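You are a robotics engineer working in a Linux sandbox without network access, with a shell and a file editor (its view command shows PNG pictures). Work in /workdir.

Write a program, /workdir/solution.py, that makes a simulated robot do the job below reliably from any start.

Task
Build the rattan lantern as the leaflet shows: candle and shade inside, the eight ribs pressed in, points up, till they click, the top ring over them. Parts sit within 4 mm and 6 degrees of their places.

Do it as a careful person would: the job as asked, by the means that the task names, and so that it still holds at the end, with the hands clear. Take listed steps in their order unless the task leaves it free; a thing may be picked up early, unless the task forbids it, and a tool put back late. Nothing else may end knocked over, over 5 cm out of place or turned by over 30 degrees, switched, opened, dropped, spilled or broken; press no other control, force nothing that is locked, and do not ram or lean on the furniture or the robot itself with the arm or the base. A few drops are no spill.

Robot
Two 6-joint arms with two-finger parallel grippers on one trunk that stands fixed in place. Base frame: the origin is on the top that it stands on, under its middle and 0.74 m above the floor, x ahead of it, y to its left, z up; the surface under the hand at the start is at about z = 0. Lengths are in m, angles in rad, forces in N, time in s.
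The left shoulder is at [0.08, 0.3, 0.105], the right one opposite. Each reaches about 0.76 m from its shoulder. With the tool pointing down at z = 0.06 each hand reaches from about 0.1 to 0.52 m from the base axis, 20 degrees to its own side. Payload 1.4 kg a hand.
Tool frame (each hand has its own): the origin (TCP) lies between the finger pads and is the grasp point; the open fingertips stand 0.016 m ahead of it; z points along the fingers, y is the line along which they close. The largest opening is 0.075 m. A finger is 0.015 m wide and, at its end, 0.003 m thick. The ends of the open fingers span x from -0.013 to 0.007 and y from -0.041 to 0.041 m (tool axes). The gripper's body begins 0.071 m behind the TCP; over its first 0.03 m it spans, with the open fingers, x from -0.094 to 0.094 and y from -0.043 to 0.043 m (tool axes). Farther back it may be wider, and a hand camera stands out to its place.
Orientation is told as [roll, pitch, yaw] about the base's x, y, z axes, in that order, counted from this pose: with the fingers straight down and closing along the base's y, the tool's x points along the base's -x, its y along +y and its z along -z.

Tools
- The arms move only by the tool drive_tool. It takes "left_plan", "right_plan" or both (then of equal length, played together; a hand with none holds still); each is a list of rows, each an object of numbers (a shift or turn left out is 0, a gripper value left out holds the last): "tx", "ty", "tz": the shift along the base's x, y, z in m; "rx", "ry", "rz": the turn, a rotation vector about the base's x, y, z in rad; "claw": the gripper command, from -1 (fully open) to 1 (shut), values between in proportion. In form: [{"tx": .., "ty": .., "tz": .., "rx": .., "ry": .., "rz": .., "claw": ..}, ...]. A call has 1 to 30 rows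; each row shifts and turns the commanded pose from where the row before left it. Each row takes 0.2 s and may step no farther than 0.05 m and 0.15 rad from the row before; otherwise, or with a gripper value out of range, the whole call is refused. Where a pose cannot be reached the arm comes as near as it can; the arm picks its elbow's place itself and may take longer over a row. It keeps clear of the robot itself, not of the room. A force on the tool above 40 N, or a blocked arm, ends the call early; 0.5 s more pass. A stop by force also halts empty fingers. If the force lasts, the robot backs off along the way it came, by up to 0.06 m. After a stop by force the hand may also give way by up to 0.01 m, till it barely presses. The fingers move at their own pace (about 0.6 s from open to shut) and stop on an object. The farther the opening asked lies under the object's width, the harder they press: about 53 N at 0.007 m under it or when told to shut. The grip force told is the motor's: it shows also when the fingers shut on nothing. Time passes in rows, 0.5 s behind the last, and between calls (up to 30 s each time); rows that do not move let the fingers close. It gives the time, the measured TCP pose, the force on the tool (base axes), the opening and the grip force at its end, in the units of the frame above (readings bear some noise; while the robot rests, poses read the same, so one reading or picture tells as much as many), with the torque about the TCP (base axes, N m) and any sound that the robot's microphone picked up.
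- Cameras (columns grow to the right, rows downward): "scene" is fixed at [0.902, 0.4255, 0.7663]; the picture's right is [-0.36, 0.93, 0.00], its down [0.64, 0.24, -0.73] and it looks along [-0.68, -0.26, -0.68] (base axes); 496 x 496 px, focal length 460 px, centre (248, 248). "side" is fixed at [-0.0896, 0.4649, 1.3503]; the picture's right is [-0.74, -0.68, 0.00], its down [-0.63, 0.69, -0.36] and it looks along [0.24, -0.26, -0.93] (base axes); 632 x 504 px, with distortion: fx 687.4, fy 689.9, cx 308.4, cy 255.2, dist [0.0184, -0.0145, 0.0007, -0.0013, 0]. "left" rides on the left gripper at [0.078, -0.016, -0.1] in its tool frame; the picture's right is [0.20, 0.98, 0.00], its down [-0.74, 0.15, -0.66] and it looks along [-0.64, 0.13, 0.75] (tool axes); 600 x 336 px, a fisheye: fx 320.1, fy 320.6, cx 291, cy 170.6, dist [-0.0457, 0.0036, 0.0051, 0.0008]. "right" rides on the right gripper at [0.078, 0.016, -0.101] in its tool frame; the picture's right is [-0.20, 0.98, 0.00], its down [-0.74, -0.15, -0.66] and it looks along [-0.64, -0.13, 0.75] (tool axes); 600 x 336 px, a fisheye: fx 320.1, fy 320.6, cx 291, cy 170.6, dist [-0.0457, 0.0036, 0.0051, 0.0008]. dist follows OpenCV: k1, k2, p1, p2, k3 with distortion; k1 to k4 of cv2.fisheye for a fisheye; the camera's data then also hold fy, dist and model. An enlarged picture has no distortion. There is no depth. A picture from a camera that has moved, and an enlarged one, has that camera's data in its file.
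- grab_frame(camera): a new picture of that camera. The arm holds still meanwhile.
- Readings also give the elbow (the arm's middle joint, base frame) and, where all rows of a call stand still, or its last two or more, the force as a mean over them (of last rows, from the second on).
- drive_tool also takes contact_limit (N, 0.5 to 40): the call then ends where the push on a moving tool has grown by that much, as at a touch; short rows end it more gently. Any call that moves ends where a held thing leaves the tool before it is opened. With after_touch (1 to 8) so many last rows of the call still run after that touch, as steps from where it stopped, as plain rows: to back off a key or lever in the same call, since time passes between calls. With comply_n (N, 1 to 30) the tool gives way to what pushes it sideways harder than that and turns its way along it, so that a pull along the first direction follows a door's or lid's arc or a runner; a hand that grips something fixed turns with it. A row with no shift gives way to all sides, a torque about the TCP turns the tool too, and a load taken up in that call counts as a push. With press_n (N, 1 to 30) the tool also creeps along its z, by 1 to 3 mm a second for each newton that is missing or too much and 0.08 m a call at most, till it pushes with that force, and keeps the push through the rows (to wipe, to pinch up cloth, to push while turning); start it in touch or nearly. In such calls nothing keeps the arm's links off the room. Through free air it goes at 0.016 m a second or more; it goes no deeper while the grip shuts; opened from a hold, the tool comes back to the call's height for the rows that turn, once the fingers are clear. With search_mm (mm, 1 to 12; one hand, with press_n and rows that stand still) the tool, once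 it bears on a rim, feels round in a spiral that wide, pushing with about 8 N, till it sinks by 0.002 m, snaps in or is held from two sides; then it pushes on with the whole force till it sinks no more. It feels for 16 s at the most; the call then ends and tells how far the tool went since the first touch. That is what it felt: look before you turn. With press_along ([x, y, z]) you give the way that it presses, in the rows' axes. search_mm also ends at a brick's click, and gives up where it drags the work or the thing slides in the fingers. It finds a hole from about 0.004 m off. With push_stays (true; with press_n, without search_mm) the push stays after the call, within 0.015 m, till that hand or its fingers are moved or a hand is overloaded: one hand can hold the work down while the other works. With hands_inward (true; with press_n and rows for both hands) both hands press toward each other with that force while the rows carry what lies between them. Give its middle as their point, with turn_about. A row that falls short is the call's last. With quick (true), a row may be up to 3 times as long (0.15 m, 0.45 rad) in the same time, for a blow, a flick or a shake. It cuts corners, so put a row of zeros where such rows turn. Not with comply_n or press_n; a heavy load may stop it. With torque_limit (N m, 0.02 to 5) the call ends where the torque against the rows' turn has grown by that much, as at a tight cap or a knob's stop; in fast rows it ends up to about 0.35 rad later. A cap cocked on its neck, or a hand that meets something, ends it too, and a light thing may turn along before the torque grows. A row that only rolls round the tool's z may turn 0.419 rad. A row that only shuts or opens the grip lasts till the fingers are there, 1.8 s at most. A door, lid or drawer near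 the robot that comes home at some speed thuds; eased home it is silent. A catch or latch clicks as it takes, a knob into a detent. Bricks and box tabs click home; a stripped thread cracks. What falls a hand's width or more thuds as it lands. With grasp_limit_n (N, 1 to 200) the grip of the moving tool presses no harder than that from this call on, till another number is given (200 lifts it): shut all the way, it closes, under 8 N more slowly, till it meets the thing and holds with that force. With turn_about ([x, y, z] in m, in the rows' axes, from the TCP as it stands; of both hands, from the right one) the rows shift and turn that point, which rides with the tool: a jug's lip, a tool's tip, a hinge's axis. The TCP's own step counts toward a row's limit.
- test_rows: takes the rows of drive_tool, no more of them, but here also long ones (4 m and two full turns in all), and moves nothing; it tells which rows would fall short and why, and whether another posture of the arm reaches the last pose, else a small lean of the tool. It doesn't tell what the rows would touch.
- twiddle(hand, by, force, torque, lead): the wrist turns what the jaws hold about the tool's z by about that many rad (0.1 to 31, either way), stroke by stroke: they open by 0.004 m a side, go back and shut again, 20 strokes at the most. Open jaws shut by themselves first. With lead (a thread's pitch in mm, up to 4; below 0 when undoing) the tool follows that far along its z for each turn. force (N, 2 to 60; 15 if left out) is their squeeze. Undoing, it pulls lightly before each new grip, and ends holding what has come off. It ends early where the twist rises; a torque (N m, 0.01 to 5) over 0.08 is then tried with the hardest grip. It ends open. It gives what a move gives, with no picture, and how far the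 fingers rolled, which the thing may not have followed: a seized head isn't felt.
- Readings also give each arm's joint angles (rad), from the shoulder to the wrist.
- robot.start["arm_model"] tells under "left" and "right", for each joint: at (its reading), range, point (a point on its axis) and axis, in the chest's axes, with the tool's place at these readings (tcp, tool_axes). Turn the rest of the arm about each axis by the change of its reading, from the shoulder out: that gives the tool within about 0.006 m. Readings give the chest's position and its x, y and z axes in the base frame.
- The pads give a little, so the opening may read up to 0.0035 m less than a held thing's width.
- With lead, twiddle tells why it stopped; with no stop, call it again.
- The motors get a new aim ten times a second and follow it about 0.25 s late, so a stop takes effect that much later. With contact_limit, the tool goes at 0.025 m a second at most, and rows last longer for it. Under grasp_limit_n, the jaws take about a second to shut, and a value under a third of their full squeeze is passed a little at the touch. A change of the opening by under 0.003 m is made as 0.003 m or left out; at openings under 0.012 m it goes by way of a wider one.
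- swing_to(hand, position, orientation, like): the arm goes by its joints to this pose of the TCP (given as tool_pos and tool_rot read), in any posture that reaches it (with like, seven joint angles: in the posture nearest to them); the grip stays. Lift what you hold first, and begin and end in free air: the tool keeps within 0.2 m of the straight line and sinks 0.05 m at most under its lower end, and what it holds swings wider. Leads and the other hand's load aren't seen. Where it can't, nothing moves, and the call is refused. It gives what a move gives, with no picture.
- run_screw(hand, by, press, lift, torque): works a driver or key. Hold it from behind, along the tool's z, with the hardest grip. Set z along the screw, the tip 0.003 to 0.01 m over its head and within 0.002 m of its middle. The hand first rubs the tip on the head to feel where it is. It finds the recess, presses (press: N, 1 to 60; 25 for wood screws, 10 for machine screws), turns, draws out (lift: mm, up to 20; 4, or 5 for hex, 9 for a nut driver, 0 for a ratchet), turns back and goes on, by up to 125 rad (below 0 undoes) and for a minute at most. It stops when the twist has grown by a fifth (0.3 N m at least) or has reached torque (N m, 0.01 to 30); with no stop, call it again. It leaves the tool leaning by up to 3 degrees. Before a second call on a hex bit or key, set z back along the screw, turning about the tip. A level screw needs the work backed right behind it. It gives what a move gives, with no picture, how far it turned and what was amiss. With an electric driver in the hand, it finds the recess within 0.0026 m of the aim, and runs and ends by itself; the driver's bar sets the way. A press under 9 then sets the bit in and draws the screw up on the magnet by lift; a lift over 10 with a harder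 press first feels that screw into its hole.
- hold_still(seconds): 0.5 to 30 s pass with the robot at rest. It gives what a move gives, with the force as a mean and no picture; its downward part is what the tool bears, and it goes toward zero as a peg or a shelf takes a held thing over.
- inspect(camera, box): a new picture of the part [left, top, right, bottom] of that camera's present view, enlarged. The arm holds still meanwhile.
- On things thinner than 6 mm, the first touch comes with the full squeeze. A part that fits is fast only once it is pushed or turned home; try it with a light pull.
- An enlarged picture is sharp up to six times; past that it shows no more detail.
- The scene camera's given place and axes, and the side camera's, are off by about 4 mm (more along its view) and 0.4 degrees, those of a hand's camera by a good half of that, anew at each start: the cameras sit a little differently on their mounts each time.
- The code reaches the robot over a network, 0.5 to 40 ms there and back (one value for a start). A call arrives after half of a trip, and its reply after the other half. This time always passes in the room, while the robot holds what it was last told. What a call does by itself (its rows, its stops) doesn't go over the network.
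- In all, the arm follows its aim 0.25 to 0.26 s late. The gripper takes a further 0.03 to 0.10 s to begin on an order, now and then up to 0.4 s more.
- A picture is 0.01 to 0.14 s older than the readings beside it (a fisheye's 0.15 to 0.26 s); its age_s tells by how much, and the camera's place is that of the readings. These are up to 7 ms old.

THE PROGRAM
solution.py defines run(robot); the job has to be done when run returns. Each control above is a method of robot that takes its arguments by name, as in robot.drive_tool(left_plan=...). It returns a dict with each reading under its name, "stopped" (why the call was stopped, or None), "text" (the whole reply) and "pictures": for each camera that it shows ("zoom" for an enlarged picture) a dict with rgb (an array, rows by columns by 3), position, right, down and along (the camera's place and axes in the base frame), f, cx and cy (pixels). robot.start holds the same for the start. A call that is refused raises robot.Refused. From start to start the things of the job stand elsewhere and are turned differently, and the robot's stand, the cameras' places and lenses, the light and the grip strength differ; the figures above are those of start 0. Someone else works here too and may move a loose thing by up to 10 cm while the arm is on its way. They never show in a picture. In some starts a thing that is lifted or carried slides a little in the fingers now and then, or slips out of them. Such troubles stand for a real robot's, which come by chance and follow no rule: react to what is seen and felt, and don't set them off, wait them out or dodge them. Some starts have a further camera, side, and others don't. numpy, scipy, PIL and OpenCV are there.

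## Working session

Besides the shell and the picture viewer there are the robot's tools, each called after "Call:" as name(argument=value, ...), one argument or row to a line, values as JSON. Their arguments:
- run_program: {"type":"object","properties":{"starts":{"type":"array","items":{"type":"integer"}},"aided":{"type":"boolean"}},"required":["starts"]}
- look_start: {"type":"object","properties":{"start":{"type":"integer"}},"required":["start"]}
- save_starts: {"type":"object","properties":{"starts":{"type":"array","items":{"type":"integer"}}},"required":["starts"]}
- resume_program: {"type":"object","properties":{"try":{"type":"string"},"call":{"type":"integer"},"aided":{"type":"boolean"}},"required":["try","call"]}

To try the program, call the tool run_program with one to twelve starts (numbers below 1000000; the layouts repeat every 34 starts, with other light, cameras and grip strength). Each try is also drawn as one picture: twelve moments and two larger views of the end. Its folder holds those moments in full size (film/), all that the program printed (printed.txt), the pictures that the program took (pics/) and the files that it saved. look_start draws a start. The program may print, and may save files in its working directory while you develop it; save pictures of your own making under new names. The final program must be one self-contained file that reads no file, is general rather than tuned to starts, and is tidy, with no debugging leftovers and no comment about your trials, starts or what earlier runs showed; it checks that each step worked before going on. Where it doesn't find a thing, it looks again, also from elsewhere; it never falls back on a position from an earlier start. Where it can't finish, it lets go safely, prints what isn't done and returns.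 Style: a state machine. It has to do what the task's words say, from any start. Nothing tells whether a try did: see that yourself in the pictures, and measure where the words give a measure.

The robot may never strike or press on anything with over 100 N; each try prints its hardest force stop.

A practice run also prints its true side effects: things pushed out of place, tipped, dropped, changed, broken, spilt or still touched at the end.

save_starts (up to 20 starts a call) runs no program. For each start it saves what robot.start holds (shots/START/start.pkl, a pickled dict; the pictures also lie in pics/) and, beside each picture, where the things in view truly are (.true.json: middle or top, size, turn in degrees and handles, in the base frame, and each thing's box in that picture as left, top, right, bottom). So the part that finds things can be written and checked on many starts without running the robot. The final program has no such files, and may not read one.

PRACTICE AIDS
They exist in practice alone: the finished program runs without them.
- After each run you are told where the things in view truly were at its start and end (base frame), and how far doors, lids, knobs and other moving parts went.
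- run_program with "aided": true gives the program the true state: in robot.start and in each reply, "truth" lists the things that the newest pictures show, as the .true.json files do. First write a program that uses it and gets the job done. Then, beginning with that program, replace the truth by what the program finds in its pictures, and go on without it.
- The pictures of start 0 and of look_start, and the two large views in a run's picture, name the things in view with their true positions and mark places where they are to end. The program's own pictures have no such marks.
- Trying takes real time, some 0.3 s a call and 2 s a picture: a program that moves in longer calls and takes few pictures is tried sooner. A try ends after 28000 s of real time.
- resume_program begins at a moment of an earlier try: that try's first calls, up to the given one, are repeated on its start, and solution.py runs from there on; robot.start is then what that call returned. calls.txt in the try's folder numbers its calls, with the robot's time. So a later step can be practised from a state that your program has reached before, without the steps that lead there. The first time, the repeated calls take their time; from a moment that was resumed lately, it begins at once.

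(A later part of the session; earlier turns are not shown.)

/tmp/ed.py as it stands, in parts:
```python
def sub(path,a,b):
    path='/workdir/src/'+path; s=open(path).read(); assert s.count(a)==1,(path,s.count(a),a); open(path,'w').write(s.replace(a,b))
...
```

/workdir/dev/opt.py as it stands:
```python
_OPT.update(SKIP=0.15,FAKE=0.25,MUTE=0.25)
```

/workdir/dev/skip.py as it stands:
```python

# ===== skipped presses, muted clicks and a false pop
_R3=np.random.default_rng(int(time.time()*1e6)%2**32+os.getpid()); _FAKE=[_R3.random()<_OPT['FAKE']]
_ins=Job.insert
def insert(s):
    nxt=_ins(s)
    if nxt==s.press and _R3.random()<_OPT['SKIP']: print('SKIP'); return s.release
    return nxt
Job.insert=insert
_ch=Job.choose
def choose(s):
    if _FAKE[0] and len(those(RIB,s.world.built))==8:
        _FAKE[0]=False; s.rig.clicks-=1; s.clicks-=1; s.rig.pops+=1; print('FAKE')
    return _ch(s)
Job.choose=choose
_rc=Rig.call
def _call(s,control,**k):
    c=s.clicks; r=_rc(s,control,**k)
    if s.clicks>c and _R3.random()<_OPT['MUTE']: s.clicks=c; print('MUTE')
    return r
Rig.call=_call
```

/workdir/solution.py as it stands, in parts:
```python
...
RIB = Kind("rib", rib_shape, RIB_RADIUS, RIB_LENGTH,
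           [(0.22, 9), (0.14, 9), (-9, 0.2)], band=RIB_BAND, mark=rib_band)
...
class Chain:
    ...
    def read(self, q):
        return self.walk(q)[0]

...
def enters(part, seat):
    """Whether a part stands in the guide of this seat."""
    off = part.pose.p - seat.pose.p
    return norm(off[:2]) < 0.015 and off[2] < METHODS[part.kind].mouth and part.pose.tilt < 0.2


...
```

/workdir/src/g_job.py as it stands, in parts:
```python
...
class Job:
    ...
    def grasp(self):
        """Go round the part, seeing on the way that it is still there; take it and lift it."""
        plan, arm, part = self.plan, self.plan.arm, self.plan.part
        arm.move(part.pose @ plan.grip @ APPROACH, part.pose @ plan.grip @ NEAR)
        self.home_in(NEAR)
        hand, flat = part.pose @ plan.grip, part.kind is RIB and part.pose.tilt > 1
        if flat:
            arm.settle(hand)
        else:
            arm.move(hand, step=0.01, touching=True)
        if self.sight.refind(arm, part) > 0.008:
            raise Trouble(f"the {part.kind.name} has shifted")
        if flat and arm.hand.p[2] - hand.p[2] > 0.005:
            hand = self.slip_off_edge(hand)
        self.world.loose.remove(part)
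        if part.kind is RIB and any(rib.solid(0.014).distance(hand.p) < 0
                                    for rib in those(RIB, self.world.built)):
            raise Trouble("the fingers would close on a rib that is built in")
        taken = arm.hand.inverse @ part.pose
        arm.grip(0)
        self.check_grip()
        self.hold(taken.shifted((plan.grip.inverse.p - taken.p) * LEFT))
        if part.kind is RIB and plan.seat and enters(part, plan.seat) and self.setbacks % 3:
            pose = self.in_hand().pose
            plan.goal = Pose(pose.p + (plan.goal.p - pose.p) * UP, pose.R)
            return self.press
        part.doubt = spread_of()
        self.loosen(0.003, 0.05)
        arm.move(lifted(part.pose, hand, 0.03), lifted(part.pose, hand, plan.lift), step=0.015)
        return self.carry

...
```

```bash
cd /workdir && cat src/f_sight.py
```

```text
# ---------------------------------------------------------------- looking for and at parts

NARROW = 0.004
CERTAIN = 0.7
NO_POINTS = np.zeros((0, 3))
BASE_PLAY = spread_of(0.001, 0.0002, 0.002, 0.012)


class Sight:
    """Moves the cameras about and keeps the world up to date with what they see."""

    def __init__(self, rig):
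        self.rig, self.world, self.base_doubt = rig, None, None
        self.calibrated = self.surveyed = False

    def obstacles(self):
        known = self.world.obstacles() if self.world else MAST
        return known + [TABLE if self.surveyed else UNSEEN]

    def park(self, arm, away_from=(), showing=NO_POINTS):
        """Draw an arm back, clear of these solids and leaving these points to the fixed cameras."""
        rests = arm.rests()
        cost = np.linspace(0, 0.15, len(rests.p))
        if away_from:
            cost += 10 * np.maximum(0.1 - arm.clearance(rests, away_from), 0)
        for eye, _ in self.rig.fixed.values() if len(showing) else []:
            cost += [arm.solid(rests[k]).hides(showing, eye.p).mean() for k in range(len(cost))]
        if not arm.go_to_any(rests[np.argsort(cost)], self.obstacles(), 0.01, NARROW):
            raise Trouble(f"the {arm.side} arm finds no way back")

    def aim_at(self, arm, wish, avoiding=()):
        """Bring an arm's camera to the wished view; tell whether it got there."""
        screens = [arm.other.solid()] + (self.world.screens() if self.world else [])
        hands = arm.vantages(wish, screens)[0]
        return arm.go_to_any(hands, self.obstacles() + list(avoiding), 0.03, NARROW)

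    def find_base(self):
        """Look with the fixed cameras, the arms out of their way; failing that, with the hands'."""
        rig = self.rig
        middle = lattice(np.linspace(0.24, 0.4, 7), np.linspace(-0.3, 0.3, 21), [BOARD])
        for arm in rig.arms.values():
            self.park(arm, showing=middle)
        if any(map(self.spot_base, rig.fixed)):
            return
        for arm in rig.arms.values():
            for inward in 0.15, 0.3, 0.0:
                spot = arm.foot + 0.25 * AHEAD - inward * np.sign(arm.foot[1]) * LEFT
                if self.aim_at(arm, Wish(spot + 2 * HOLES, 0.4, 60)) and self.spot_base(arm.side):
                    return
            self.park(arm)
        raise Trouble("the lantern's base is not in sight")

    def spot_base(self, name):
        """Look for the base with one camera; tell whether it showed. The top ring is much like it."""
        for place in base_places(self.rig.frame(name))[:3]:
            pose = Pose(place)
            if self.rig.sees(name, BASE.rims(pose), []) > 0.6:
                view = self.rig.zoom(name, BASE.rims(pose), 0.015)
                base, ring = (Fit([view], kind.shape, pose, spread_of(0.012, spin=kind.spin))
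                              for kind in (BASE, RING))
                if base.support > max(0.55, ring.support):
                    self.world, self.base_doubt = World(base.pose), base.doubt
                    return True
        return False

    def learn_from_base(self, name):
        """Better a camera's pose by a look at the base, if that shows well."""
        base = self.world.base
        eye, doubt = self.rig.eye(name)
        if self.rig.sees(name, BASE.rims(base), []) > 0.4:
            margin = 0.01 + 2 * np.sqrt(carried_to(doubt, eye.p, base.p).diagonal()[:3].max())
            fit = Fit([self.rig.zoom(name, BASE.rims(base), margin)], base_shape, base, spread_of())
            if fit.seen.sum() > max(0.5 * fit.expected.sum(), 70):
                self.rig.learn(fit)

    def calibrate(self):
        """Let every camera see the base, the hands' from several sides."""
        base = self.world.base
        holes = base.at(HOLES + (BASE_HEIGHT + 0.001) * UP)
        for arm in self.rig.arms.values():
            eyes = []
            while len(arm.chain.sightings) < 4:
                if len(eyes) == 9:
                    raise Trouble(f"the {arm.side} camera does not make out the base")
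                if self.aim_at(arm, Wish(holes, 0.3, 55, eyes)):
                    self.learn_from_base(arm.side)
                eyes.append(self.rig.eye(arm.side)[0].p)
            self.park(arm, showing=BASE.rims(base))
        self.settle_base()
        for name in self.rig.fixed:
            self.learn_from_base(name)
        self.calibrated = True

    def settle_base(self):
        """Shift and turn the base to where it best agrees with what both arms have seen."""
        base, chains = self.world.base, [arm.chain for arm in self.rig.arms.values()]
        firmness, pull = map(sum, zip(*(chain.pull_on(base) for chain in chains)))
        step = self.base_doubt @ np.linalg.solve(np.eye(6) + firmness @ self.base_doubt, pull)
        self.world = World(base.nudged(step))
        for chain in chains:
            chain.follow(self.world.base @ base.inverse)

    def follow_base(self, views):
        """If the lantern shows to have been pushed aside, move it in the world too."""
        world, rig = self.world, self.rig
        rims = BASE.rims(world.base)
        zooms = [rig.zoom(name, rims, 0.03) for name in rig.fixed if rig.sees(name, rims, []) > 0.5]
        views = self.best_views(views + zooms, Part(BASE, world.base))
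        screens = [part.solid(-0.001) for part in world.built + world.loose]
        fit = Fit(views, world.shape, world.base, spread_of(0.012, 0.001, 0.005, 0.04), screens, grain=0.003)
        if fit.support > 0.5 and norm(fit.pose.p - world.base.p) > 0.005:
            for part in world.built + world.open_seats:
                part.pose = fit.pose @ world.base.inverse @ part.pose
            world.base = fit.pose

    def sweep(self, spots):
        """Pictures of the table round each of these spots, from the arms that are near it."""
        views, tent = [], np.vstack([0.11 * heading(np.arange(6) * np.pi / 3) + 0.04 * UP, [0.15 * UP]])
        for arm in self.rig.arms.values():
            eyes = []
            for spot in spots:
                far, farther = (norm(spot - one.foot) for one in (arm, arm.other))
                for elevation in (65, 50, 45) if far <= farther else (50,) if far < 0.6 else ():
                    if self.aim_at(arm, Wish(spot + tent, 0.4, elevation, eyes[-2:])):
                        views.append(self.rig.frame(arm.side))
                        eyes.append(views[-1].pose.p)
            if eyes:
                self.park(arm, showing=np.array(spots))
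        return views + [self.rig.frame(name) for name in self.rig.fixed]

    def survey(self, focus, wanted):
        """Look round the focus first, then all over the table, till every loose part is known.

        Only for want of the part that is due does it look behind the board, where much else stands.
        """
        world, self.surveyed, views = self.world, False, []
        along = world.base.p + lattice([-0.03], [-0.27, 0.0, 0.22, 0.42], [0])
        beside = world.base.p + lattice([-0.16, 0.08], [-0.35, -0.1, 0.15, 0.4], [0])
        for spots in [[focus]] * (focus is not None) + [along, beside]:
            views = views[-8:] + self.sweep(spots)
            if focus is not None:
                self.follow_base(views)
            self.confirm(views, world.loose)
            for kind in METHODS:
                if world.missing(kind):
                    self.search(views, kind)
            if not any(map(world.missing, METHODS)):
                break
        self.surveyed = True
        if not those(wanted, world.loose):
            behind = world.base.p + lattice([BACKDROP], [-0.33, -0.11, 0.11, 0.33], [0])
            self.search(views[-8:] + self.sweep(behind), wanted, 0.06)
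        if not those(wanted, world.loose):
            raise Trouble(f"no loose {wanted.name} is in sight")

    def best_views(self, views, part):
        """Those of the views that show most of a part, and most sharply."""
        points = part.kind.rims(part.pose, np.linspace(0, part.kind.height, 4))

        def worth(view):
            hidden = hidden_by(view.arms + self.world.screens(part), points, view.pose.p)
            shown = view.lens.inside(view.project(points)) & ~hidden
            return shown.mean() ** 2 / view.blur_at(part.middle)

        return sorted(views, key=worth)[:-6:-1]

    def fit_part(self, views, part, doubt):
        world, kind = self.world, part.kind
        return Fit(views, kind.shape, part.pose, doubt, world.screens(part), world.twins(kind, part))

    def confirm(self, views, parts):
        """Forget those of the loose parts that these views show not to be in their places."""
        for part in list(parts):
            doubt = part.doubt + spread_of(0.002, 0.001, 0.02)
            fit = self.fit_part(self.best_views(views, part), part, doubt)
            if fit.support < 0.4 and fit.expected.sum() > (120 if part.kind is RIB else 70):
                self.world.loose.remove(part)

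    def glance(self, but):
        """See with the fixed cameras that the bulky parts which the arms pass by have not been moved."""
        bulky = [part for part in self.world.loose if part.kind in (CANDLE, SHADE) and part is not but]
        if bulky:
            points = np.vstack([part.kind.rims(part.pose) for part in bulky])
            names = [name for name in self.rig.fixed if self.rig.sees(name, points, []) > 0.5]
            self.confirm([self.rig.zoom(name, points, 0.03) for name in names], bulky if names else [])
        for part in set(bulky) - set(self.world.loose):
            raise Trouble(f"the {part.kind.name} has been moved")

    def search(self, views, kind, leeway=0.0):
        """Add the missing parts of a kind that the views show, standing or fallen; doubtful ones last."""
        world, finds = self.world, []
        volume = Volume(views, kind, world.board, world.screens(margin=0.003))
        for tilt in STANDING, FALLEN:
            wanted = world.missing(kind)
            if wanted:
                taken = world.screens() + MAST + [world.backdrop(0.012 * UP + leeway * (UP + AHEAD))]
                found = volume.candidates(taken, tilt)[:wanted + 3]
                guesses = {Part(kind, pose): merit for merit, pose in found if merit > 0.5 * found[0][0]}
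                for guess, merit in guesses.items():
                    finds.append((self.try_guess(views, guess, list(guesses)[:wanted - 1]), merit))
                    if wanted == 1 and finds[-1][0].support > CERTAIN:
                        break
                self.adopt(kind, finds, 0.52)
        self.adopt(kind, finds, 0.4)

    def adopt(self, kind, finds, support):
        """Take the best of these fits with their merits for loose parts, if they have this support.

        Any long brown edge is much like a fallen rib, so that has to show its band too.
        """
        world = self.world
        for fit, _ in sorted(finds, key=lambda find: -find[0].proof * find[1]):
            apart = np.median(nearest(world.screens(), kind.balls(fit.pose)[:, :3])) > 0.002
            marked = kind is not RIB or fit.pose.tilt < 0.5 or kind.rightness(fit) > 0.19
            if fit.proof > 0.5 and fit.support > support and apart and marked and world.missing(kind):
                world.loose.append(Part(kind, fit.pose, fit.doubt))
        world.note_racks()

    def try_guess(self, views, guess, guesses):
        """The best fit near a guess, which the other guesses may hide.

        Of a fallen part the guess doesn't tell which end is which, nor of a stout one how it is turned.
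        """
        world, kind, fits = self.world, guess.kind, []
        views = self.best_views(views, guess)
        twins = world.twins(kind) + [other.solid(0.002) for other in guesses if other is not guess]
        screens = world.screens() + world.racks_under([guess])
        fallen, stout = guess.pose.tilt > 1, kind.radius > 0.02
        fine = spread_of(0.005, 0.005, 0.08, max(kind.spin, 0.008 / kind.height * fallen))
        fine[:3, :3] += np.outer(guess.pose.z, guess.pose.z) * (0.008 * fallen * (not stout)) ** 2

        def fit_near(pose, doubt, grain=0.003):
            doubt = carried_to(doubt, kind.middle(pose), pose.p)
            return Fit(views, kind.shape, pose, doubt, screens, twins, grain)

        for angle in (0, 0.8, -0.8, 1.6) if fallen and stout else (0,):
            pose = Pose(guess.middle, about(UP, angle) @ guess.pose.R) @ Pose(-kind.height / 2 * UP)
            fits.append(fit_near(fit_near(pose, 6 * fine, 0.008).pose if stout else pose, fine))
            if fits[-1].support > CERTAIN:
                break
        fits = [max(fits, key=lambda fit: fit.proof)]
        if fallen and kind.mark:
            fits.append(fit_near(kind.flipped(fits[0].pose if stout else guess.pose), fine))
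        return max(fits, key=lambda fit: fit.proof + kind.rightness(fit))

    def face(self, arm, part, unlike):
        """Bring the arm's camera near a loose part, on another side than the given eye."""
        kind = part.kind
        points = kind.rims(part.pose, np.linspace(0.25, 1, 4) * kind.height)
        distance = 0.15 + kind.radius + kind.height / 3
        return self.aim_at(arm, Wish(points, distance, 45, [unlike], twins=self.world.twins(kind, part)))

    def refind(self, arm, part, first=False):
        """Place a loose part as this arm's camera now sees it; tell how far that is from before.

        The first look has to show it; a later one only must not show it gone.
        """
        view = self.rig.zoom(arm.side, part.kind.rims(part.pose), 0.025)
        doubt = part.doubt + first * carried_to(view.doubt, view.pose.p, part.pose.p)
        view.doubt = spread_of(0.0003, 0.0003, 0.001, 0.001)
        fits = [self.fit_part([view], part, doubt + carried_to(extra, part.middle, part.pose.p))
                for extra in (spread_of(0.002, 0.002, 0.008, 0.02), spread_of(0.008, 0.002, 0.03, 0.1))]
        fit = fits[int(fits[1].support > fits[0].support + 0.15)]
        least = 0.45 if part.kind is RIB else 0.36
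        if fit.support < least if first else fit.seen.sum() < 0.32 * (fit.expected.sum() - 6):
            self.world.loose.remove(part)
            raise Trouble(f"the {part.kind.name} is not where it was seen")
        if part.pose.tilt > 1 and part.kind.rightness(fit) < -0.17:
            part.pose, part.doubt = part.kind.flipped(fit.pose), spread_of(0.003, 0.002, 0.03, 0.05)
            raise Trouble(f"the {part.kind.name} lies the other way round")
        if fit.support < 0.5 and not first:
            return 0.0
        before, part.pose, part.doubt = part.middle, fit.pose, fit.doubt
        return norm(part.middle - before)

    def post(self, watcher, seat, avoiding, unlike=()):
        return self.aim_at(watcher, self.world.wish_for(seat, unlike), avoiding)

    def anchored(self, name, part):
        """An enlarged view of a part at the lantern, posed by the lantern in it; None if it can't be."""
        world, kind = self.world, part.kind
        points = kind.rims(part.pose, (0.02, 0.07) if kind is RIB else None)
        if self.rig.sees(name, points, world.screens(part)) < 0.3:
            return None
        view = self.rig.zoom(name, np.vstack([points, BASE.rims(world.base)]), 0.012)
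        view.doubt = view.doubt + carried_to(BASE_PLAY, world.base.p, view.pose.p)
        screens = [other.solid(-0.001) for other in world.built + world.loose] + [part.solid(0.003)]
        fit = Fit([view], world.shape, world.base, spread_of(), screens, grain=0.002)
        if fit.support < 0.4:
            return None
        view.pose, view.doubt = fit.poses()[1], fit.eye_doubts[0] + spread_of(5e-5, 5e-5, 1e-4, 1e-4)
        return view

    def measure(self, part, seat, watcher, extra, sure):
        """A fit of a part near its seat, from more sides till its place is sure to this much."""
        names, views, fit = list(self.rig.lenses), [], None
        for more in range(3):
            if more and not self.post(watcher, seat, extra, [view.pose.p for view in views]):
                continue
            views += filter(None, (self.anchored(name, part) for name in names))
            names = [watcher.side]
            for doubt in part.doubt, 4 * part.doubt + spread_of(0.008, 0.006, 0.08):
                fit = self.fit_part(views, part, doubt)
                if fit.supports[:1].sum() > 0.55 or fit.support > 0.45:
                    break
            else:
                fit = None
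            if fit is not None and np.linalg.eigvalsh(fit.doubt[:2, :2]).max() < sure ** 2:
                break
        return fit
```

```bash
cd /workdir && cat > /tmp/e2.py <<'EOF'
exec(open('/tmp/ed.py').read())
sub('g_job.py','''        if part.kind is RIB and plan.seat and enters(part, plan.seat) and self.setbacks % 3:
''','''        stays = self.setbacks % 3 or plan.seat in self.reopened
        if part.kind is RIB and plan.seat and enters(part, plan.seat) and stays:
''')
sub('g_job.py','''        """Go round the part, seeing on the way that it is still there; take it and lift it."""
''','''        """Go round the part, seeing on the way that it is still there; take it and lift it.

        A rib that stands in its hole is pressed instead; at every third try it is drawn, if it can't be fast.
        """
''')
EOF
python /tmp/e2.py; awk 'length>109' src/*.py; echo "_OPT.update(SKIP=0.1,FAKE=1.0,MUTE=0.15)" > dev/opt.py && ./build.sh dev/hook.py dev/skip.py && python -c "import ast;ast.parse(open('solution.py').read())"
```

```text
        A rib that stands in its hole is pressed instead; at every third try it is drawn, if it can't be fast.
```

Call:
run_program(
  starts=[73,47,96,103,110,117],
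)

```text
start 73: the program ran to its end; ended at 1255 s after 1195 calls; force stops 0; side effects: none; picture: runs/060_start73/film.png
truly, at the start (base frame, m): battery candle middle [0.212, 0.418, 0.047], turned -60.0 degrees; woven shade middle [0.31, 0.485, 0.062], turned -90.0 degrees; top ring middle [0.395, 0.345, 0.017], turned -90.0 degrees; cane rib middle [0.285, -0.04, 0.084], turned -90.0 degrees; cane rib middle [0.285, -0.095, 0.084], turned -90.0 degrees; cane rib middle [0.285, -0.15, 0.084], turned -90.0 degrees; cane rib middle [0.285, -0.205, 0.084], turned -90.0 degrees; cane rib middle [0.37, -0.04, 0.084], turned -90.0 degrees; cane rib middle [0.37, -0.095, 0.084], turned -90.0 degrees; cane rib middle [0.37, -0.15, 0.084], turned -90.0 degrees; cane rib middle [0.37, -0.205, 0.084], turned -90.0 degrees; lantern base middle [0.32, 0.15, 0.024], turned -90.0 degrees; lantern work board middle [0.34, 0.15, 0.018], turned -90.0 degrees; leaflet middle [0.627, 0.208, 0.133], turned -91.0 degrees; teal work t-shirt middle [0.466, 0.698, 0.046], its own corners (two of the hem, then the upper outer ends) [[0.509, 0.797, 0.002], [0.49, 0.765, 0.002], [0.426, 0.795, 0.031], [0.44, 0.794, 0.004]], the middle of its top edge [0.445, 0.64, 0.079], 12% lying open
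truly, at the end (base frame, m): battery candle middle [0.321, 0.151, 0.069], turned -161.0 degrees; woven shade middle [0.323, 0.152, 0.084], turned -155.0 degrees; top ring middle [0.322, 0.151, 0.144], turned -134.0 degrees; cane rib middle [0.362, 0.112, 0.092], turned -71.0 degrees; cane rib middle [0.264, 0.151, 0.092], turned -31.0 degrees; cane rib middle [0.322, 0.094, 0.092], turned -96.0 degrees; cane rib middle [0.282, 0.111, 0.092], turned -42.0 degrees; cane rib middle [0.378, 0.152, 0.092], turned -37.0 degrees; cane rib middle [0.361, 0.192, 0.092], turned -71.0 degrees; cane rib middle [0.321, 0.208, 0.092], turned -14.0 degrees; cane rib middle [0.281, 0.191, 0.092], turned -8.0 degrees; lantern base middle [0.321, 0.151, 0.024], turned -89.0 degrees; lantern work board middle [0.341, 0.151, 0.018], turned -90.0 degrees; teal work t-shirt middle [0.466, 0.698, 0.046], its own corners (two of the hem, then the upper outer ends) [[0.509, 0.797, 0.002], [0.49, 0.765, 0.002], [0.426, 0.795, 0.031], [0.44, 0.794, 0.004]], the middle of its top edge [0.445, 0.64, 0.079], 12% lying open
SKIP
A rib's click is missing.
MUTE
A rib's click is missing.
FAKE
A rib's click is missing.
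A rib's click is missing.
A rib's click is missing.
A rib's click is missing.
A rib's click is missing.
A rib's click is missing.
approach: the ring is not where it was seen
All parts are in their places; 6 of 8 ribs were heard to click.
1072 s, 1195 calls

start 47: the program ran to its end; ended at 1194 s after 1119 calls; force stops 0; side effects: none; picture: runs/060_start47/film.png
truly, at the start (base frame, m): battery candle middle [0.266, 0.292, 0.047], turned 61.0 degrees; woven shade middle [0.253, 0.538, 0.062], turned 14.0 degrees; top ring middle [0.395, 0.345, 0.017], turned -90.0 degrees; cane rib middle [0.285, -0.04, 0.084], turned -90.0 degrees; cane rib middle [0.285, -0.095, 0.084], turned -90.0 degrees; cane rib middle [0.285, -0.15, 0.084], turned -90.0 degrees; cane rib middle [0.285, -0.205, 0.084], turned -90.0 degrees; cane rib middle [0.37, -0.04, 0.084], turned -90.0 degrees; cane rib middle [0.37, -0.095, 0.084], turned -90.0 degrees; cane rib middle [0.37, -0.15, 0.084], turned -90.0 degrees; cane rib middle [0.37, -0.205, 0.084], turned -90.0 degrees; lantern base middle [0.32, 0.15, 0.024], turned -90.0 degrees; lantern work board middle [0.34, 0.15, 0.018], turned -90.0 degrees; leaflet middle [0.614, 0.178, 0.133], turned -91.0 degrees; teal work t-shirt middle [0.466, 0.698, 0.046], its own corners (two of the hem, then the upper outer ends) [[0.509, 0.797, 0.002], [0.49, 0.765, 0.002], [0.426, 0.795, 0.031], [0.44, 0.794, 0.004]], the middle of its top edge [0.445, 0.64, 0.079], 12% lying open
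truly, at the end (base frame, m): battery candle middle [0.321, 0.151, 0.069], turned 9.0 degrees; woven shade middle [0.32, 0.15, 0.084], turned -67.0 degrees; top ring middle [0.322, 0.151, 0.144], turned -134.0 degrees; cane rib middle [0.379, 0.152, 0.092], turned -31.0 degrees; cane rib middle [0.265, 0.149, 0.092], turned -31.0 degrees; cane rib middle [0.323, 0.094, 0.092], turned -97.0 degrees; cane rib middle [0.283, 0.109, 0.092], turned -48.0 degrees; cane rib middle [0.363, 0.111, 0.092], turned -77.0 degrees; cane rib middle [0.281, 0.19, 0.092], turned -19.0 degrees; cane rib middle [0.361, 0.192, 0.092], turned -69.0 degrees; cane rib middle [0.321, 0.208, 0.092], turned -17.0 degrees; lantern base middle [0.322, 0.151, 0.024], turned -89.0 degrees; lantern work board middle [0.34, 0.15, 0.018], turned -90.0 degrees; teal work t-shirt middle [0.466, 0.698, 0.046], its own corners (two of the hem, then the upper outer ends) [[0.509, 0.797, 0.002], [0.49, 0.765, 0.002], [0.426, 0.795, 0.031], [0.44, 0.794, 0.004]], the middle of its top edge [0.445, 0.64, 0.079], 12% lying open
MUTE
A rib's click is missing.
MUTE
FAKE
A rib's click is missing.
A rib's click is missing.
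A rib's click is missing.
A rib's click is missing.
A rib's click is missing.
A rib's click is missing.
A rib's click is missing.
check: the rib is not seen in its place
All parts are in their places; 5 of 8 ribs were heard to click.
1010 s, 1119 calls

start 96: the program ran to its end; ended at 1215 s after 1123 calls; force stops 0; side effects: none; picture: runs/060_start96/film.png
truly, at the start (base frame, m): battery candle middle [0.204, 0.154, 0.047], turned 160.0 degrees; woven shade middle [0.253, 0.371, 0.062], turned -105.0 degrees; top ring middle [0.395, 0.244, 0.017], turned -90.0 degrees; cane rib middle [0.285, -0.14, 0.084], turned -90.0 degrees; cane rib middle [0.285, -0.195, 0.084], turned -90.0 degrees; cane rib middle [0.279, -0.257, 0.083], turned -34.0 degrees; cane rib middle [0.292, -0.312, 0.083], turned -103.0 degrees; cane rib middle [0.37, -0.14, 0.084], turned -90.0 degrees; cane rib middle [0.37, -0.195, 0.084], turned -90.0 degrees; cane rib middle [0.37, -0.25, 0.084], turned -90.0 degrees; cane rib middle [0.37, -0.305, 0.084], turned -90.0 degrees; lantern base middle [0.32, 0.05, 0.024], turned -90.0 degrees; leaflet middle [0.629, 0.1, 0.133], turned -90.0 degrees; lantern work board middle [0.34, 0.05, 0.018], turned -90.0 degrees; teal work t-shirt middle [0.466, 0.598, 0.046], its own corners (two of the hem, then the upper outer ends) [[0.509, 0.697, 0.002], [0.49, 0.665, 0.002], [0.426, 0.695, 0.031], [0.44, 0.694, 0.004]], the middle of its top edge [0.445, 0.54, 0.079], 12% lying open
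truly, at the end (base frame, m): battery candle middle [0.323, 0.05, 0.069], turned 135.0 degrees; woven shade middle [0.323, 0.05, 0.084], turned -172.0 degrees; top ring middle [0.323, 0.05, 0.144], turned -139.0 degrees; cane rib middle [0.379, 0.046, 0.092], turned -35.0 degrees; cane rib middle [0.285, 0.093, 0.092], turned -69.0 degrees; cane rib middle [0.318, -0.007, 0.092], turned -27.0 degrees; cane rib middle [0.279, 0.013, 0.092], turned -36.0 degrees; cane rib middle [0.327, 0.107, 0.092], turned -23.0 degrees; cane rib middle [0.36, 0.007, 0.092], turned -64.0 degrees; cane rib middle [0.266, 0.054, 0.092], turned -91.0 degrees; cane rib middle [0.366, 0.087, 0.092], turned -42.0 degrees; teal work t-shirt middle [0.466, 0.598, 0.046], its own corners (two of the hem, then the upper outer ends) [[0.509, 0.697, 0.002], [0.49, 0.665, 0.002], [0.426, 0.695, 0.031], [0.44, 0.694, 0.004]], the middle of its top edge [0.445, 0.54, 0.079], 12% lying open; lantern base middle [0.323, 0.05, 0.024], turned -94.0 degrees
approach: the shade is not where it was seen
SKIP
check: the rib is 1 mm off
MUTE
A rib's click is missing.
SKIP
FAKE
A rib's click is missing.
A rib's click is missing.
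A rib's click is missing.
MUTE
A rib's click is missing.
A rib's click is missing.
MUTE
A rib's click is missing.
A rib's click is missing.
All parts are in their places; 4 of 8 ribs were heard to click.
1013 s, 1123 calls

start 103: the program ran to its end; ended at 1803 s after 1643 calls; force stops 0; side effects: none; picture: runs/060_start103/film.png
truly, at the start (base frame, m): battery candle middle [0.138, 0.184, 0.022], turned -89.0 degrees; woven shade middle [0.244, 0.495, 0.062], turned 10.0 degrees; top ring middle [0.395, 0.345, 0.017], turned -90.0 degrees; cane rib middle [0.285, -0.04, 0.084], turned -90.0 degrees; cane rib middle [0.285, -0.095, 0.084], turned -90.0 degrees; cane rib middle [0.285, -0.15, 0.084], turned -90.0 degrees; cane rib middle [0.285, -0.205, 0.084], turned -90.0 degrees; cane rib middle [0.37, -0.04, 0.084], turned -90.0 degrees; cane rib middle [0.37, -0.095, 0.084], turned -90.0 degrees; cane rib middle [0.37, -0.15, 0.084], turned -90.0 degrees; cane rib middle [0.37, -0.205, 0.084], turned -90.0 degrees; lantern base middle [0.32, 0.15, 0.024], turned -90.0 degrees; lantern work board middle [0.34, 0.15, 0.018], turned -90.0 degrees; leaflet middle [0.595, 0.138, 0.133], turned -90.0 degrees; teal work t-shirt middle [0.466, 0.698, 0.046], its own corners (two of the hem, then the upper outer ends) [[0.509, 0.797, 0.002], [0.49, 0.765, 0.002], [0.426, 0.795, 0.031], [0.44, 0.794, 0.004]], the middle of its top edge [0.445, 0.64, 0.079], 12% lying open
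truly, at the end (base frame, m): battery candle middle [0.323, 0.151, 0.069], turned 111.0 degrees; woven shade middle [0.322, 0.153, 0.084], turned -67.0 degrees; top ring middle [0.322, 0.152, 0.144], turned -134.0 degrees; cane rib middle [0.282, 0.191, 0.092], turned -56.0 degrees; cane rib middle [0.283, 0.111, 0.092], turned 150.0 degrees; cane rib middle [0.362, 0.114, 0.105], turned -78.0 degrees; cane rib middle [0.324, 0.095, 0.092], turned -62.0 degrees; cane rib middle [0.38, 0.152, 0.092], turned -38.0 degrees; cane rib middle [0.266, 0.151, 0.092], turned -39.0 degrees; cane rib middle [0.363, 0.193, 0.092], turned -67.0 degrees; cane rib middle [0.322, 0.209, 0.092], turned -13.0 degrees; lantern base middle [0.323, 0.152, 0.024], turned -89.0 degrees; lantern work board middle [0.341, 0.151, 0.018], turned -90.0 degrees; teal work t-shirt middle [0.466, 0.698, 0.046], its own corners (two of the hem, then the upper outer ends) [[0.509, 0.797, 0.002], [0.49, 0.765, 0.002], [0.426, 0.795, 0.031], [0.44, 0.794, 0.004]], the middle of its top edge [0.445, 0.64, 0.079], 12% lying open
The candle is laid down, to be taken anew.
grasp: the rib is not where it was seen
carry: the right arm stopped in row 10 (right hand): the held thing left the tool; the commanded pose is now the measured one
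MUTE
A rib's click is missing.
release: the right arm fell short
check: the rib is not seen in its place
The rib is left as it stands; it may be fast, and a pull would lift the lantern.
SKIP
A rib's click is missing.
MUTE
choose: no arm can take the rib as it seems to lie
carry: the left arm stopped in row 14 (left hand): the held thing left the tool; the commanded pose is now the measured one
grasp: the rib is not where it was seen
MUTE
FAKE
A rib's click is missing.
A rib's click is missing.
A rib's click is missing.
A rib's click is missing.
release: the right arm fell short
A rib's click is missing.
A rib's click is missing.
All parts are in their places; 1 of 8 ribs were heard to click.
1468 s, 1643 calls

start 110: the program ran to its end; ended at 1146 s after 1098 calls; force stops 0; side effects: none; picture: runs/060_start110/film.png
truly, at the start (base frame, m): battery candle middle [0.133, 0.441, 0.022], turned 89.0 degrees; woven shade middle [0.31, 0.485, 0.062], turned -90.0 degrees; top ring middle [0.368, 0.326, 0.017], turned 171.0 degrees; cane rib middle [0.285, -0.04, 0.084], turned -90.0 degrees; cane rib middle [0.285, -0.095, 0.084], turned -90.0 degrees; cane rib middle [0.285, -0.15, 0.084], turned -90.0 degrees; cane rib middle [0.285, -0.205, 0.084], turned -90.0 degrees; cane rib middle [0.37, -0.04, 0.084], turned -90.0 degrees; cane rib middle [0.37, -0.095, 0.084], turned -90.0 degrees; cane rib middle [0.37, -0.15, 0.084], turned -90.0 degrees; cane rib middle [0.37, -0.205, 0.084], turned -90.0 degrees; lantern base middle [0.32, 0.15, 0.024], turned -90.0 degrees; lantern work board middle [0.34, 0.15, 0.018], turned -90.0 degrees; leaflet middle [0.613, 0.094, 0.133], turned -92.0 degrees; teal work t-shirt middle [0.466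, 0.698, 0.046], its own corners (two of the hem, then the upper outer ends) [[0.509, 0.797, 0.002], [0.49, 0.765, 0.002], [0.426, 0.795, 0.031], [0.44, 0.794, 0.004]], the middle of its top edge [0.445, 0.64, 0.079], 12% lying open
truly, at the end (base frame, m): battery candle middle [0.322, 0.151, 0.069], turned -116.0 degrees; woven shade middle [0.322, 0.15, 0.084], turned -156.0 degrees; top ring middle [0.322, 0.152, 0.144], turned 135.0 degrees; cane rib middle [0.379, 0.151, 0.092], turned -33.0 degrees; cane rib middle [0.363, 0.111, 0.092], turned -73.0 degrees; cane rib middle [0.323, 0.094, 0.092], turned -103.0 degrees; cane rib middle [0.282, 0.111, 0.092], turned -40.0 degrees; cane rib middle [0.265, 0.151, 0.092], turned -39.0 degrees; cane rib middle [0.282, 0.191, 0.092], turned -20.0 degrees; cane rib middle [0.362, 0.192, 0.092], turned -69.0 degrees; cane rib middle [0.322, 0.208, 0.092], turned -30.0 degrees; lantern base middle [0.322, 0.151, 0.024], turned -90.0 degrees; lantern work board middle [0.341, 0.151, 0.018], turned -90.0 degrees; teal work t-shirt middle [0.466, 0.698, 0.046], its own corners (two of the hem, then the upper outer ends) [[0.509, 0.797, 0.002], [0.49, 0.765, 0.002], [0.426, 0.795, 0.031], [0.44, 0.794, 0.004]], the middle of its top edge [0.445, 0.64, 0.079], 12% lying open
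The candle is laid down, to be taken anew.
FAKE
A rib's click is missing.
MUTE
A rib's click is missing.
A rib's click is missing.
A rib's click is missing.
grasp: the rib is not where it was seen
A rib's click is missing.
A rib's click is missing.
A rib's click is missing.
A rib's click is missing.
All parts are in their places; 5 of 8 ribs were heard to click.
973 s, 1098 calls

start 117: the program ran to its end; ended at 1498 s after 1433 calls; force stops 0; side effects: none; picture: runs/060_start117/film.png
truly, at the start (base frame, m): battery candle middle [0.16, 0.252, 0.038], turned 25.0 degrees; woven shade middle [0.222, 0.476, 0.062], turned -24.0 degrees; top ring middle [0.395, 0.345, 0.017], turned -90.0 degrees; cane rib middle [0.285, -0.04, 0.084], turned -90.0 degrees; cane rib middle [0.285, -0.095, 0.084], turned -90.0 degrees; cane rib middle [0.285, -0.15, 0.084], turned -90.0 degrees; cane rib middle [0.285, -0.205, 0.084], turned -90.0 degrees; cane rib middle [0.37, -0.04, 0.084], turned -90.0 degrees; cane rib middle [0.37, -0.095, 0.084], turned -90.0 degrees; cane rib middle [0.37, -0.15, 0.084], turned -90.0 degrees; cane rib middle [0.37, -0.205, 0.084], turned -90.0 degrees; lantern base middle [0.32, 0.15, 0.024], turned -90.0 degrees; lantern work board middle [0.34, 0.15, 0.018], turned -90.0 degrees; leaflet middle [0.607, 0.093, 0.133], turned -88.0 degrees; teal work t-shirt middle [0.466, 0.698, 0.046], its own corners (two of the hem, then the upper outer ends) [[0.509, 0.797, 0.002], [0.49, 0.765, 0.002], [0.426, 0.795, 0.031], [0.44, 0.794, 0.004]], the middle of its top edge [0.445, 0.64, 0.079], 12% lying open
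truly, at the end (base frame, m): battery candle middle [0.32, 0.151, 0.069], turned -30.0 degrees; woven shade middle [0.319, 0.151, 0.084], turned -118.0 degrees; top ring middle [0.321, 0.151, 0.144], turned -139.0 degrees; cane rib middle [0.377, 0.148, 0.092], turned -33.0 degrees; cane rib middle [0.358, 0.109, 0.092], turned -73.0 degrees; cane rib middle [0.264, 0.156, 0.092], turned -30.0 degrees; cane rib middle [0.278, 0.114, 0.092], turned -43.0 degrees; cane rib middle [0.364, 0.19, 0.092], turned -55.0 degrees; cane rib middle [0.317, 0.095, 0.092], turned -104.0 degrees; cane rib middle [0.283, 0.195, 0.092], turned -21.0 degrees; cane rib middle [0.324, 0.209, 0.092], turned -16.0 degrees; lantern base middle [0.321, 0.152, 0.024], turned -94.0 degrees; lantern work board middle [0.341, 0.15, 0.018], turned -90.0 degrees; teal work t-shirt middle [0.466, 0.698, 0.046], its own corners (two of the hem, then the upper outer ends) [[0.509, 0.797, 0.002], [0.49, 0.765, 0.002], [0.426, 0.795, 0.031], [0.44, 0.794, 0.004]], the middle of its top edge [0.445, 0.64, 0.079], 12% lying open
MUTE
release: the right arm fell short
release: the right arm fell short
A rib's click is missing.
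MUTE
A rib's click is missing.
MUTE
FAKE
A rib's click is missing.
A rib's click is missing.
A rib's click is missing.
A rib's click is missing.
A rib's click is missing.
check: the rib is 2 mm off
A rib's click is missing.
release: the right arm fell short
check: the rib is not seen in its place
All parts are in their places; 4 of 8 ribs were heard to click.
1222 s, 1433 calls
```

```bash
cd /workdir && f=runs/060_start103/log.txt; grep -nE "plan c|PRINT|!! (left|right) (snap|pop|a )|snap|pop" $f | cut -c1-170 | head -70
```

```text
99:[ 182 c93]   plan c2.9 left part [175.3, 185.6, 22.5] lean 65 lift 0.08 goal [-66.6, 256.5, 23.0] seat False q [-23.0, -28.0, 146.0, 40.0, 108.0, 64.0]
135:[ 205 c129] PRINT The candle is laid down, to be taken anew.
137:[ 205 c129]   plan c1.6 left part [254.4, 407.9, 32.0] lean 60 lift 0.12 goal [0.0, 0.0, 21.5] seat True q [29.0, -30.0, 160.0, -9.0, 90.0, -0.0]
194:[ 246 c179]   plan c0.5 left part [245.4, 495.5, 10.9] lean 30 lift 0.12 goal [-0.0, -0.0, 21.5] seat True q [39.0, -11.0, 116.0, 45.0, 95.0, 8.0]
248:[ 312 c227]   plan c1.2 right part [371.7, -205.5, 8.6] lean 59 lift 0.12 goal [-0.1, 57.0, 8.5] seat True q [56.0, 31.0, 76.0, 20.0, 61.0, -19.0]
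296:[ 350 c274]    !! right snap None [-1.7, -4.6, 18.2] 
302:[ 354 c279]   plan c1.1 right part [375.0, -150.1, 9.9] lean 59 lift 0.12 goal [40.2, 40.4, 8.5] seat True q [61.0, 27.0, 82.0, 12.0, 99.0, 6.0]
344:[ 383 c322]    !! right snap None [-2.9, -2.6, 18.2] 
350:[ 387 c327]   plan c1.7 right part [376.1, -92.5, 5.1] lean 59 lift 0.12 goal [-40.4, 40.2, 8.5] seat True q [59.0, 22.0, 89.0, 14.0, 64.0, -17.0]
368:[ 396 c341] PRINT grasp: the rib is not where it was seen
393:[ 434 c370]   plan c2.0 right part [289.6, -95.5, 4.8] lean 59 lift 0.12 goal [-40.4, 40.2, 8.5] seat True q [59.0, 22.0, 89.0, 14.0, 64.0, -17.0]
428:[ 450 c388] PRINT carry: the right arm stopped in row 10 (right hand): the held thing left the tool; the commanded pose is now the measured one
450:[ 477 c413]   plan c1.7 right part [287.6, -38.2, 10.6] lean 59 lift 0.12 goal [-40.4, 40.2, 8.5] seat True q [59.0, 22.0, 89.0, 14.0, 64.0, -17.0]
571:[ 572 c531]    !! right snap None [-1.9, -3.6, 16.2] 
572:[ 572 c531] PRINT MUTE
583:[ 582 c547] PRINT A rib's click is missing.
585:[ 583 c547]   plan c8.3 right part [280.6, 191.6, 17.5] lean 59 lift 0.12 goal [-40.4, 40.2, 8.5] seat True q [59.0, 22.0, 89.0, 14.0, 64.0, -17.0]
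622:[ 601 c580] PRINT release: the right arm fell short
644:[ 625 c607]   plan c6.9 left part [279.1, 195.1, 17.5] lean 24 lift 0.08 goal [-40.4, 40.2, 8.5] seat True q [24.0, -18.0, 114.0, 61.0, 84.0, -14.0]
683:[ 652 c652] PRINT check: the rib is not seen in its place
703:[ 675 c674] PRINT The rib is left as it stands; it may be fast, and a pull would lift the lantern.
705:[ 676 c674]   plan c1.1 left part [374.4, -38.9, 5.9] lean 52 lift 0.12 goal [57.0, 0.1, 8.5] seat True q [35.0, -15.0, 123.0, 26.0, 117.0, 23.0]
753:[ 715 c719]    !! left snap None [-2.9, -1.5, 13.8] 
759:[ 719 c724]   plan c1.1 left part [290.2, -151.1, 5.4] lean 52 lift 0.12 goal [40.4, -40.2, 8.5] seat True q [29.0, -17.0, 126.0, 20.0, 81.0, -7.0]
826:[ 778 c792]    !! left snap None [-4.2, 3.3, 18.1] 
832:[ 782 c797]   plan c2.0 left part [376.7, -93.1, 6.7] lean 45 lift 0.12 goal [-57.0, -0.1, 8.5] seat True q [52.0, -27.0, 125.0, 51.0, 124.0, 43.0]
895:[ 840 c860]    !! left snap None [-0.9, -1.0, 15.4] 
901:[ 844 c865]   plan c1.8 left part [285.6, -204.2, 8.4] lean 66 lift 0.12 goal [0.1, -57.0, 8.5] seat True q [30.0, -31.0, 144.0, 3.0, 72.0, -8.0]
953:[ 883 c910] PRINT SKIP
963:[ 889 c918] PRINT A rib's click is missing.
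965:[ 889 c918]   plan c7.8 left part [321.1, 94.4, 17.5] lean 45 lift 0.12 goal [0.1, -57.0, 8.5] seat True q [26.0, -8.0, 112.0, 46.0, 55.0, -45.0]
985:[ 905 c940]    !! left snap None [-0.1, 2.7, 14.7] 
986:[ 905 c940] PRINT MUTE
996:[ 915 c956] PRINT choose: no arm can take the rib as it seems to lie
1069:[1005 c1032]   plan c5.4 left part [32.9, 38.2, 3.9] lean 90 lift 0.08 goal [-1.9, -111.6, 5.8] seat False q [56.0, 14.0, 112.0, 59.0, 96.0, 38.0]
1110:[1023 c1058] PRINT carry: the left arm stopped in row 14 (left hand): the held thing left the tool; the commanded pose is now the measured one
1138:[1056 c1085]   plan c4.1 left part [146.9, -0.7, 7.0] lean 70 lift 0.12 goal [90.4, -113.6, 5.8] seat False q [39.0, 29.0, 91.0, 44.0, 102.0, 35.0]
1165:[1071 c1110] PRINT grasp: the rib is not where it was seen
1191:[1103 c1139]   plan c4.5 left part [66.1, 34.4, 8.0] lean 65 lift 0.08 goal [-40.2, -40.4, 8.5] seat True q [58.0, -40.0, 145.0, 16.0, 124.0, 19.0]
1254:[1157 c1215]    !! left snap None [-2.8, 1.1, 15.0] 
1255:[1157 c1215] PRINT MUTE
1266:[1170 c1233] PRINT FAKE
1269:[1170 c1233] PRINT A rib's click is missing.
1272:[1170 c1233] PRINT A rib's click is missing.
1275:[1170 c1233] PRINT A rib's click is missing.
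1278:[1170 c1233] PRINT A rib's click is missing.
1280:[1171 c1233]   plan c9.2 right part [320.9, 208.4, 17.5] lean 52 lift 0.05 goal [-0.1, 57.0, 8.5] seat True q [59.0, 33.0, 69.0, 29.0, 73.0, -13.0]
1316:[1190 c1264] PRINT release: the right arm fell short
1336:[1216 c1293]   plan c9.6 right part [321.4, 209.7, 17.5] lean 66 lift 0.12 goal [-0.1, 57.0, 8.5] seat True q [74.0, 34.0, 73.0, 19.0, 138.0, 29.0]
1355:[1228 c1307]    !! right pop None [-0.2, 1.4, 1.9] 
1369:[1246 c1335] PRINT A rib's click is missing.
1372:[1246 c1335] PRINT A rib's click is missing.
1374:[1247 c1335]   plan c7.2 left part [378.0, 151.5, 17.5] lean 38 lift 0.12 goal [57.0, 0.1, 8.5] seat True q [31.0, -5.0, 108.0, 44.0, 109.0, 25.0]
1405:[1273 c1375]   plan c8.4 right part [361.2, 191.8, 17.5] lean 52 lift 0.05 goal [40.2, 40.4, 8.5] seat True q [63.0, 34.0, 66.0, 30.0, 107.0, 14.0]
1424:[1283 c1389]    !! right pop None [-1.8, -1.2, -0.2] 
1426:[1284 c1391]    !! right snap None [-0.1, 1.2, 7.8] 
1438:[1301 c1415]   plan c7.2 left part [361.4, 111.2, 17.5] lean 45 lift 0.12 goal [40.4, -40.2, 8.5] seat True q [29.0, -12.0, 118.0, 30.0, 83.0, -7.0]
1469:[1324 c1453]   plan c7.8 left part [264.0, 151.3, 17.5] lean 55 lift 0.12 goal [-57.0, -0.1, 8.5] seat True q [57.0, -40.0, 137.0, 39.0, 127.0, 31.0]
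1504:[1354 c1497]   plan c7.2 right part [280.8, 111.0, 17.5] lean 55 lift 0.12 goal [-40.2, -40.4, 8.5] seat True q [66.0, 4.0, 109.0, 13.0, 103.0, 9.0]
1539:[1385 c1537]   plan c0.9 left part [396.5, 346.9, 9.5] lean 30 lift 0.12 goal [0.0, 0.0, 126.5] seat True q [39.0, -14.0, 112.0, 52.0, 87.0, -5.0]
1589:[1428 c1581]    !! left pop None [-2.5, 0.0, 4.9] 
1593:[1430 c1587]    !! left snap None [-2.1, 0.3, 9.2] 
1596:[1433 c1591]    !! left pop None [1.1, -0.8, 1.3] 
1610:[1449 c1610]    !! left pop None [0.3, -1.1, 5.4] 
1613:[1451 c1614]    !! left pop None [-3.2, -0.1, 13.8] 
1616:[1452 c1618]    !! left snap None [-3.8, 1.1, 6.6] 
1636:[1468 c1643] PRINT All parts are in their places; 1 of 8 ribs were heard to click.
1637:[1468 c1643] PRINT 1468 s, 1643 calls
```

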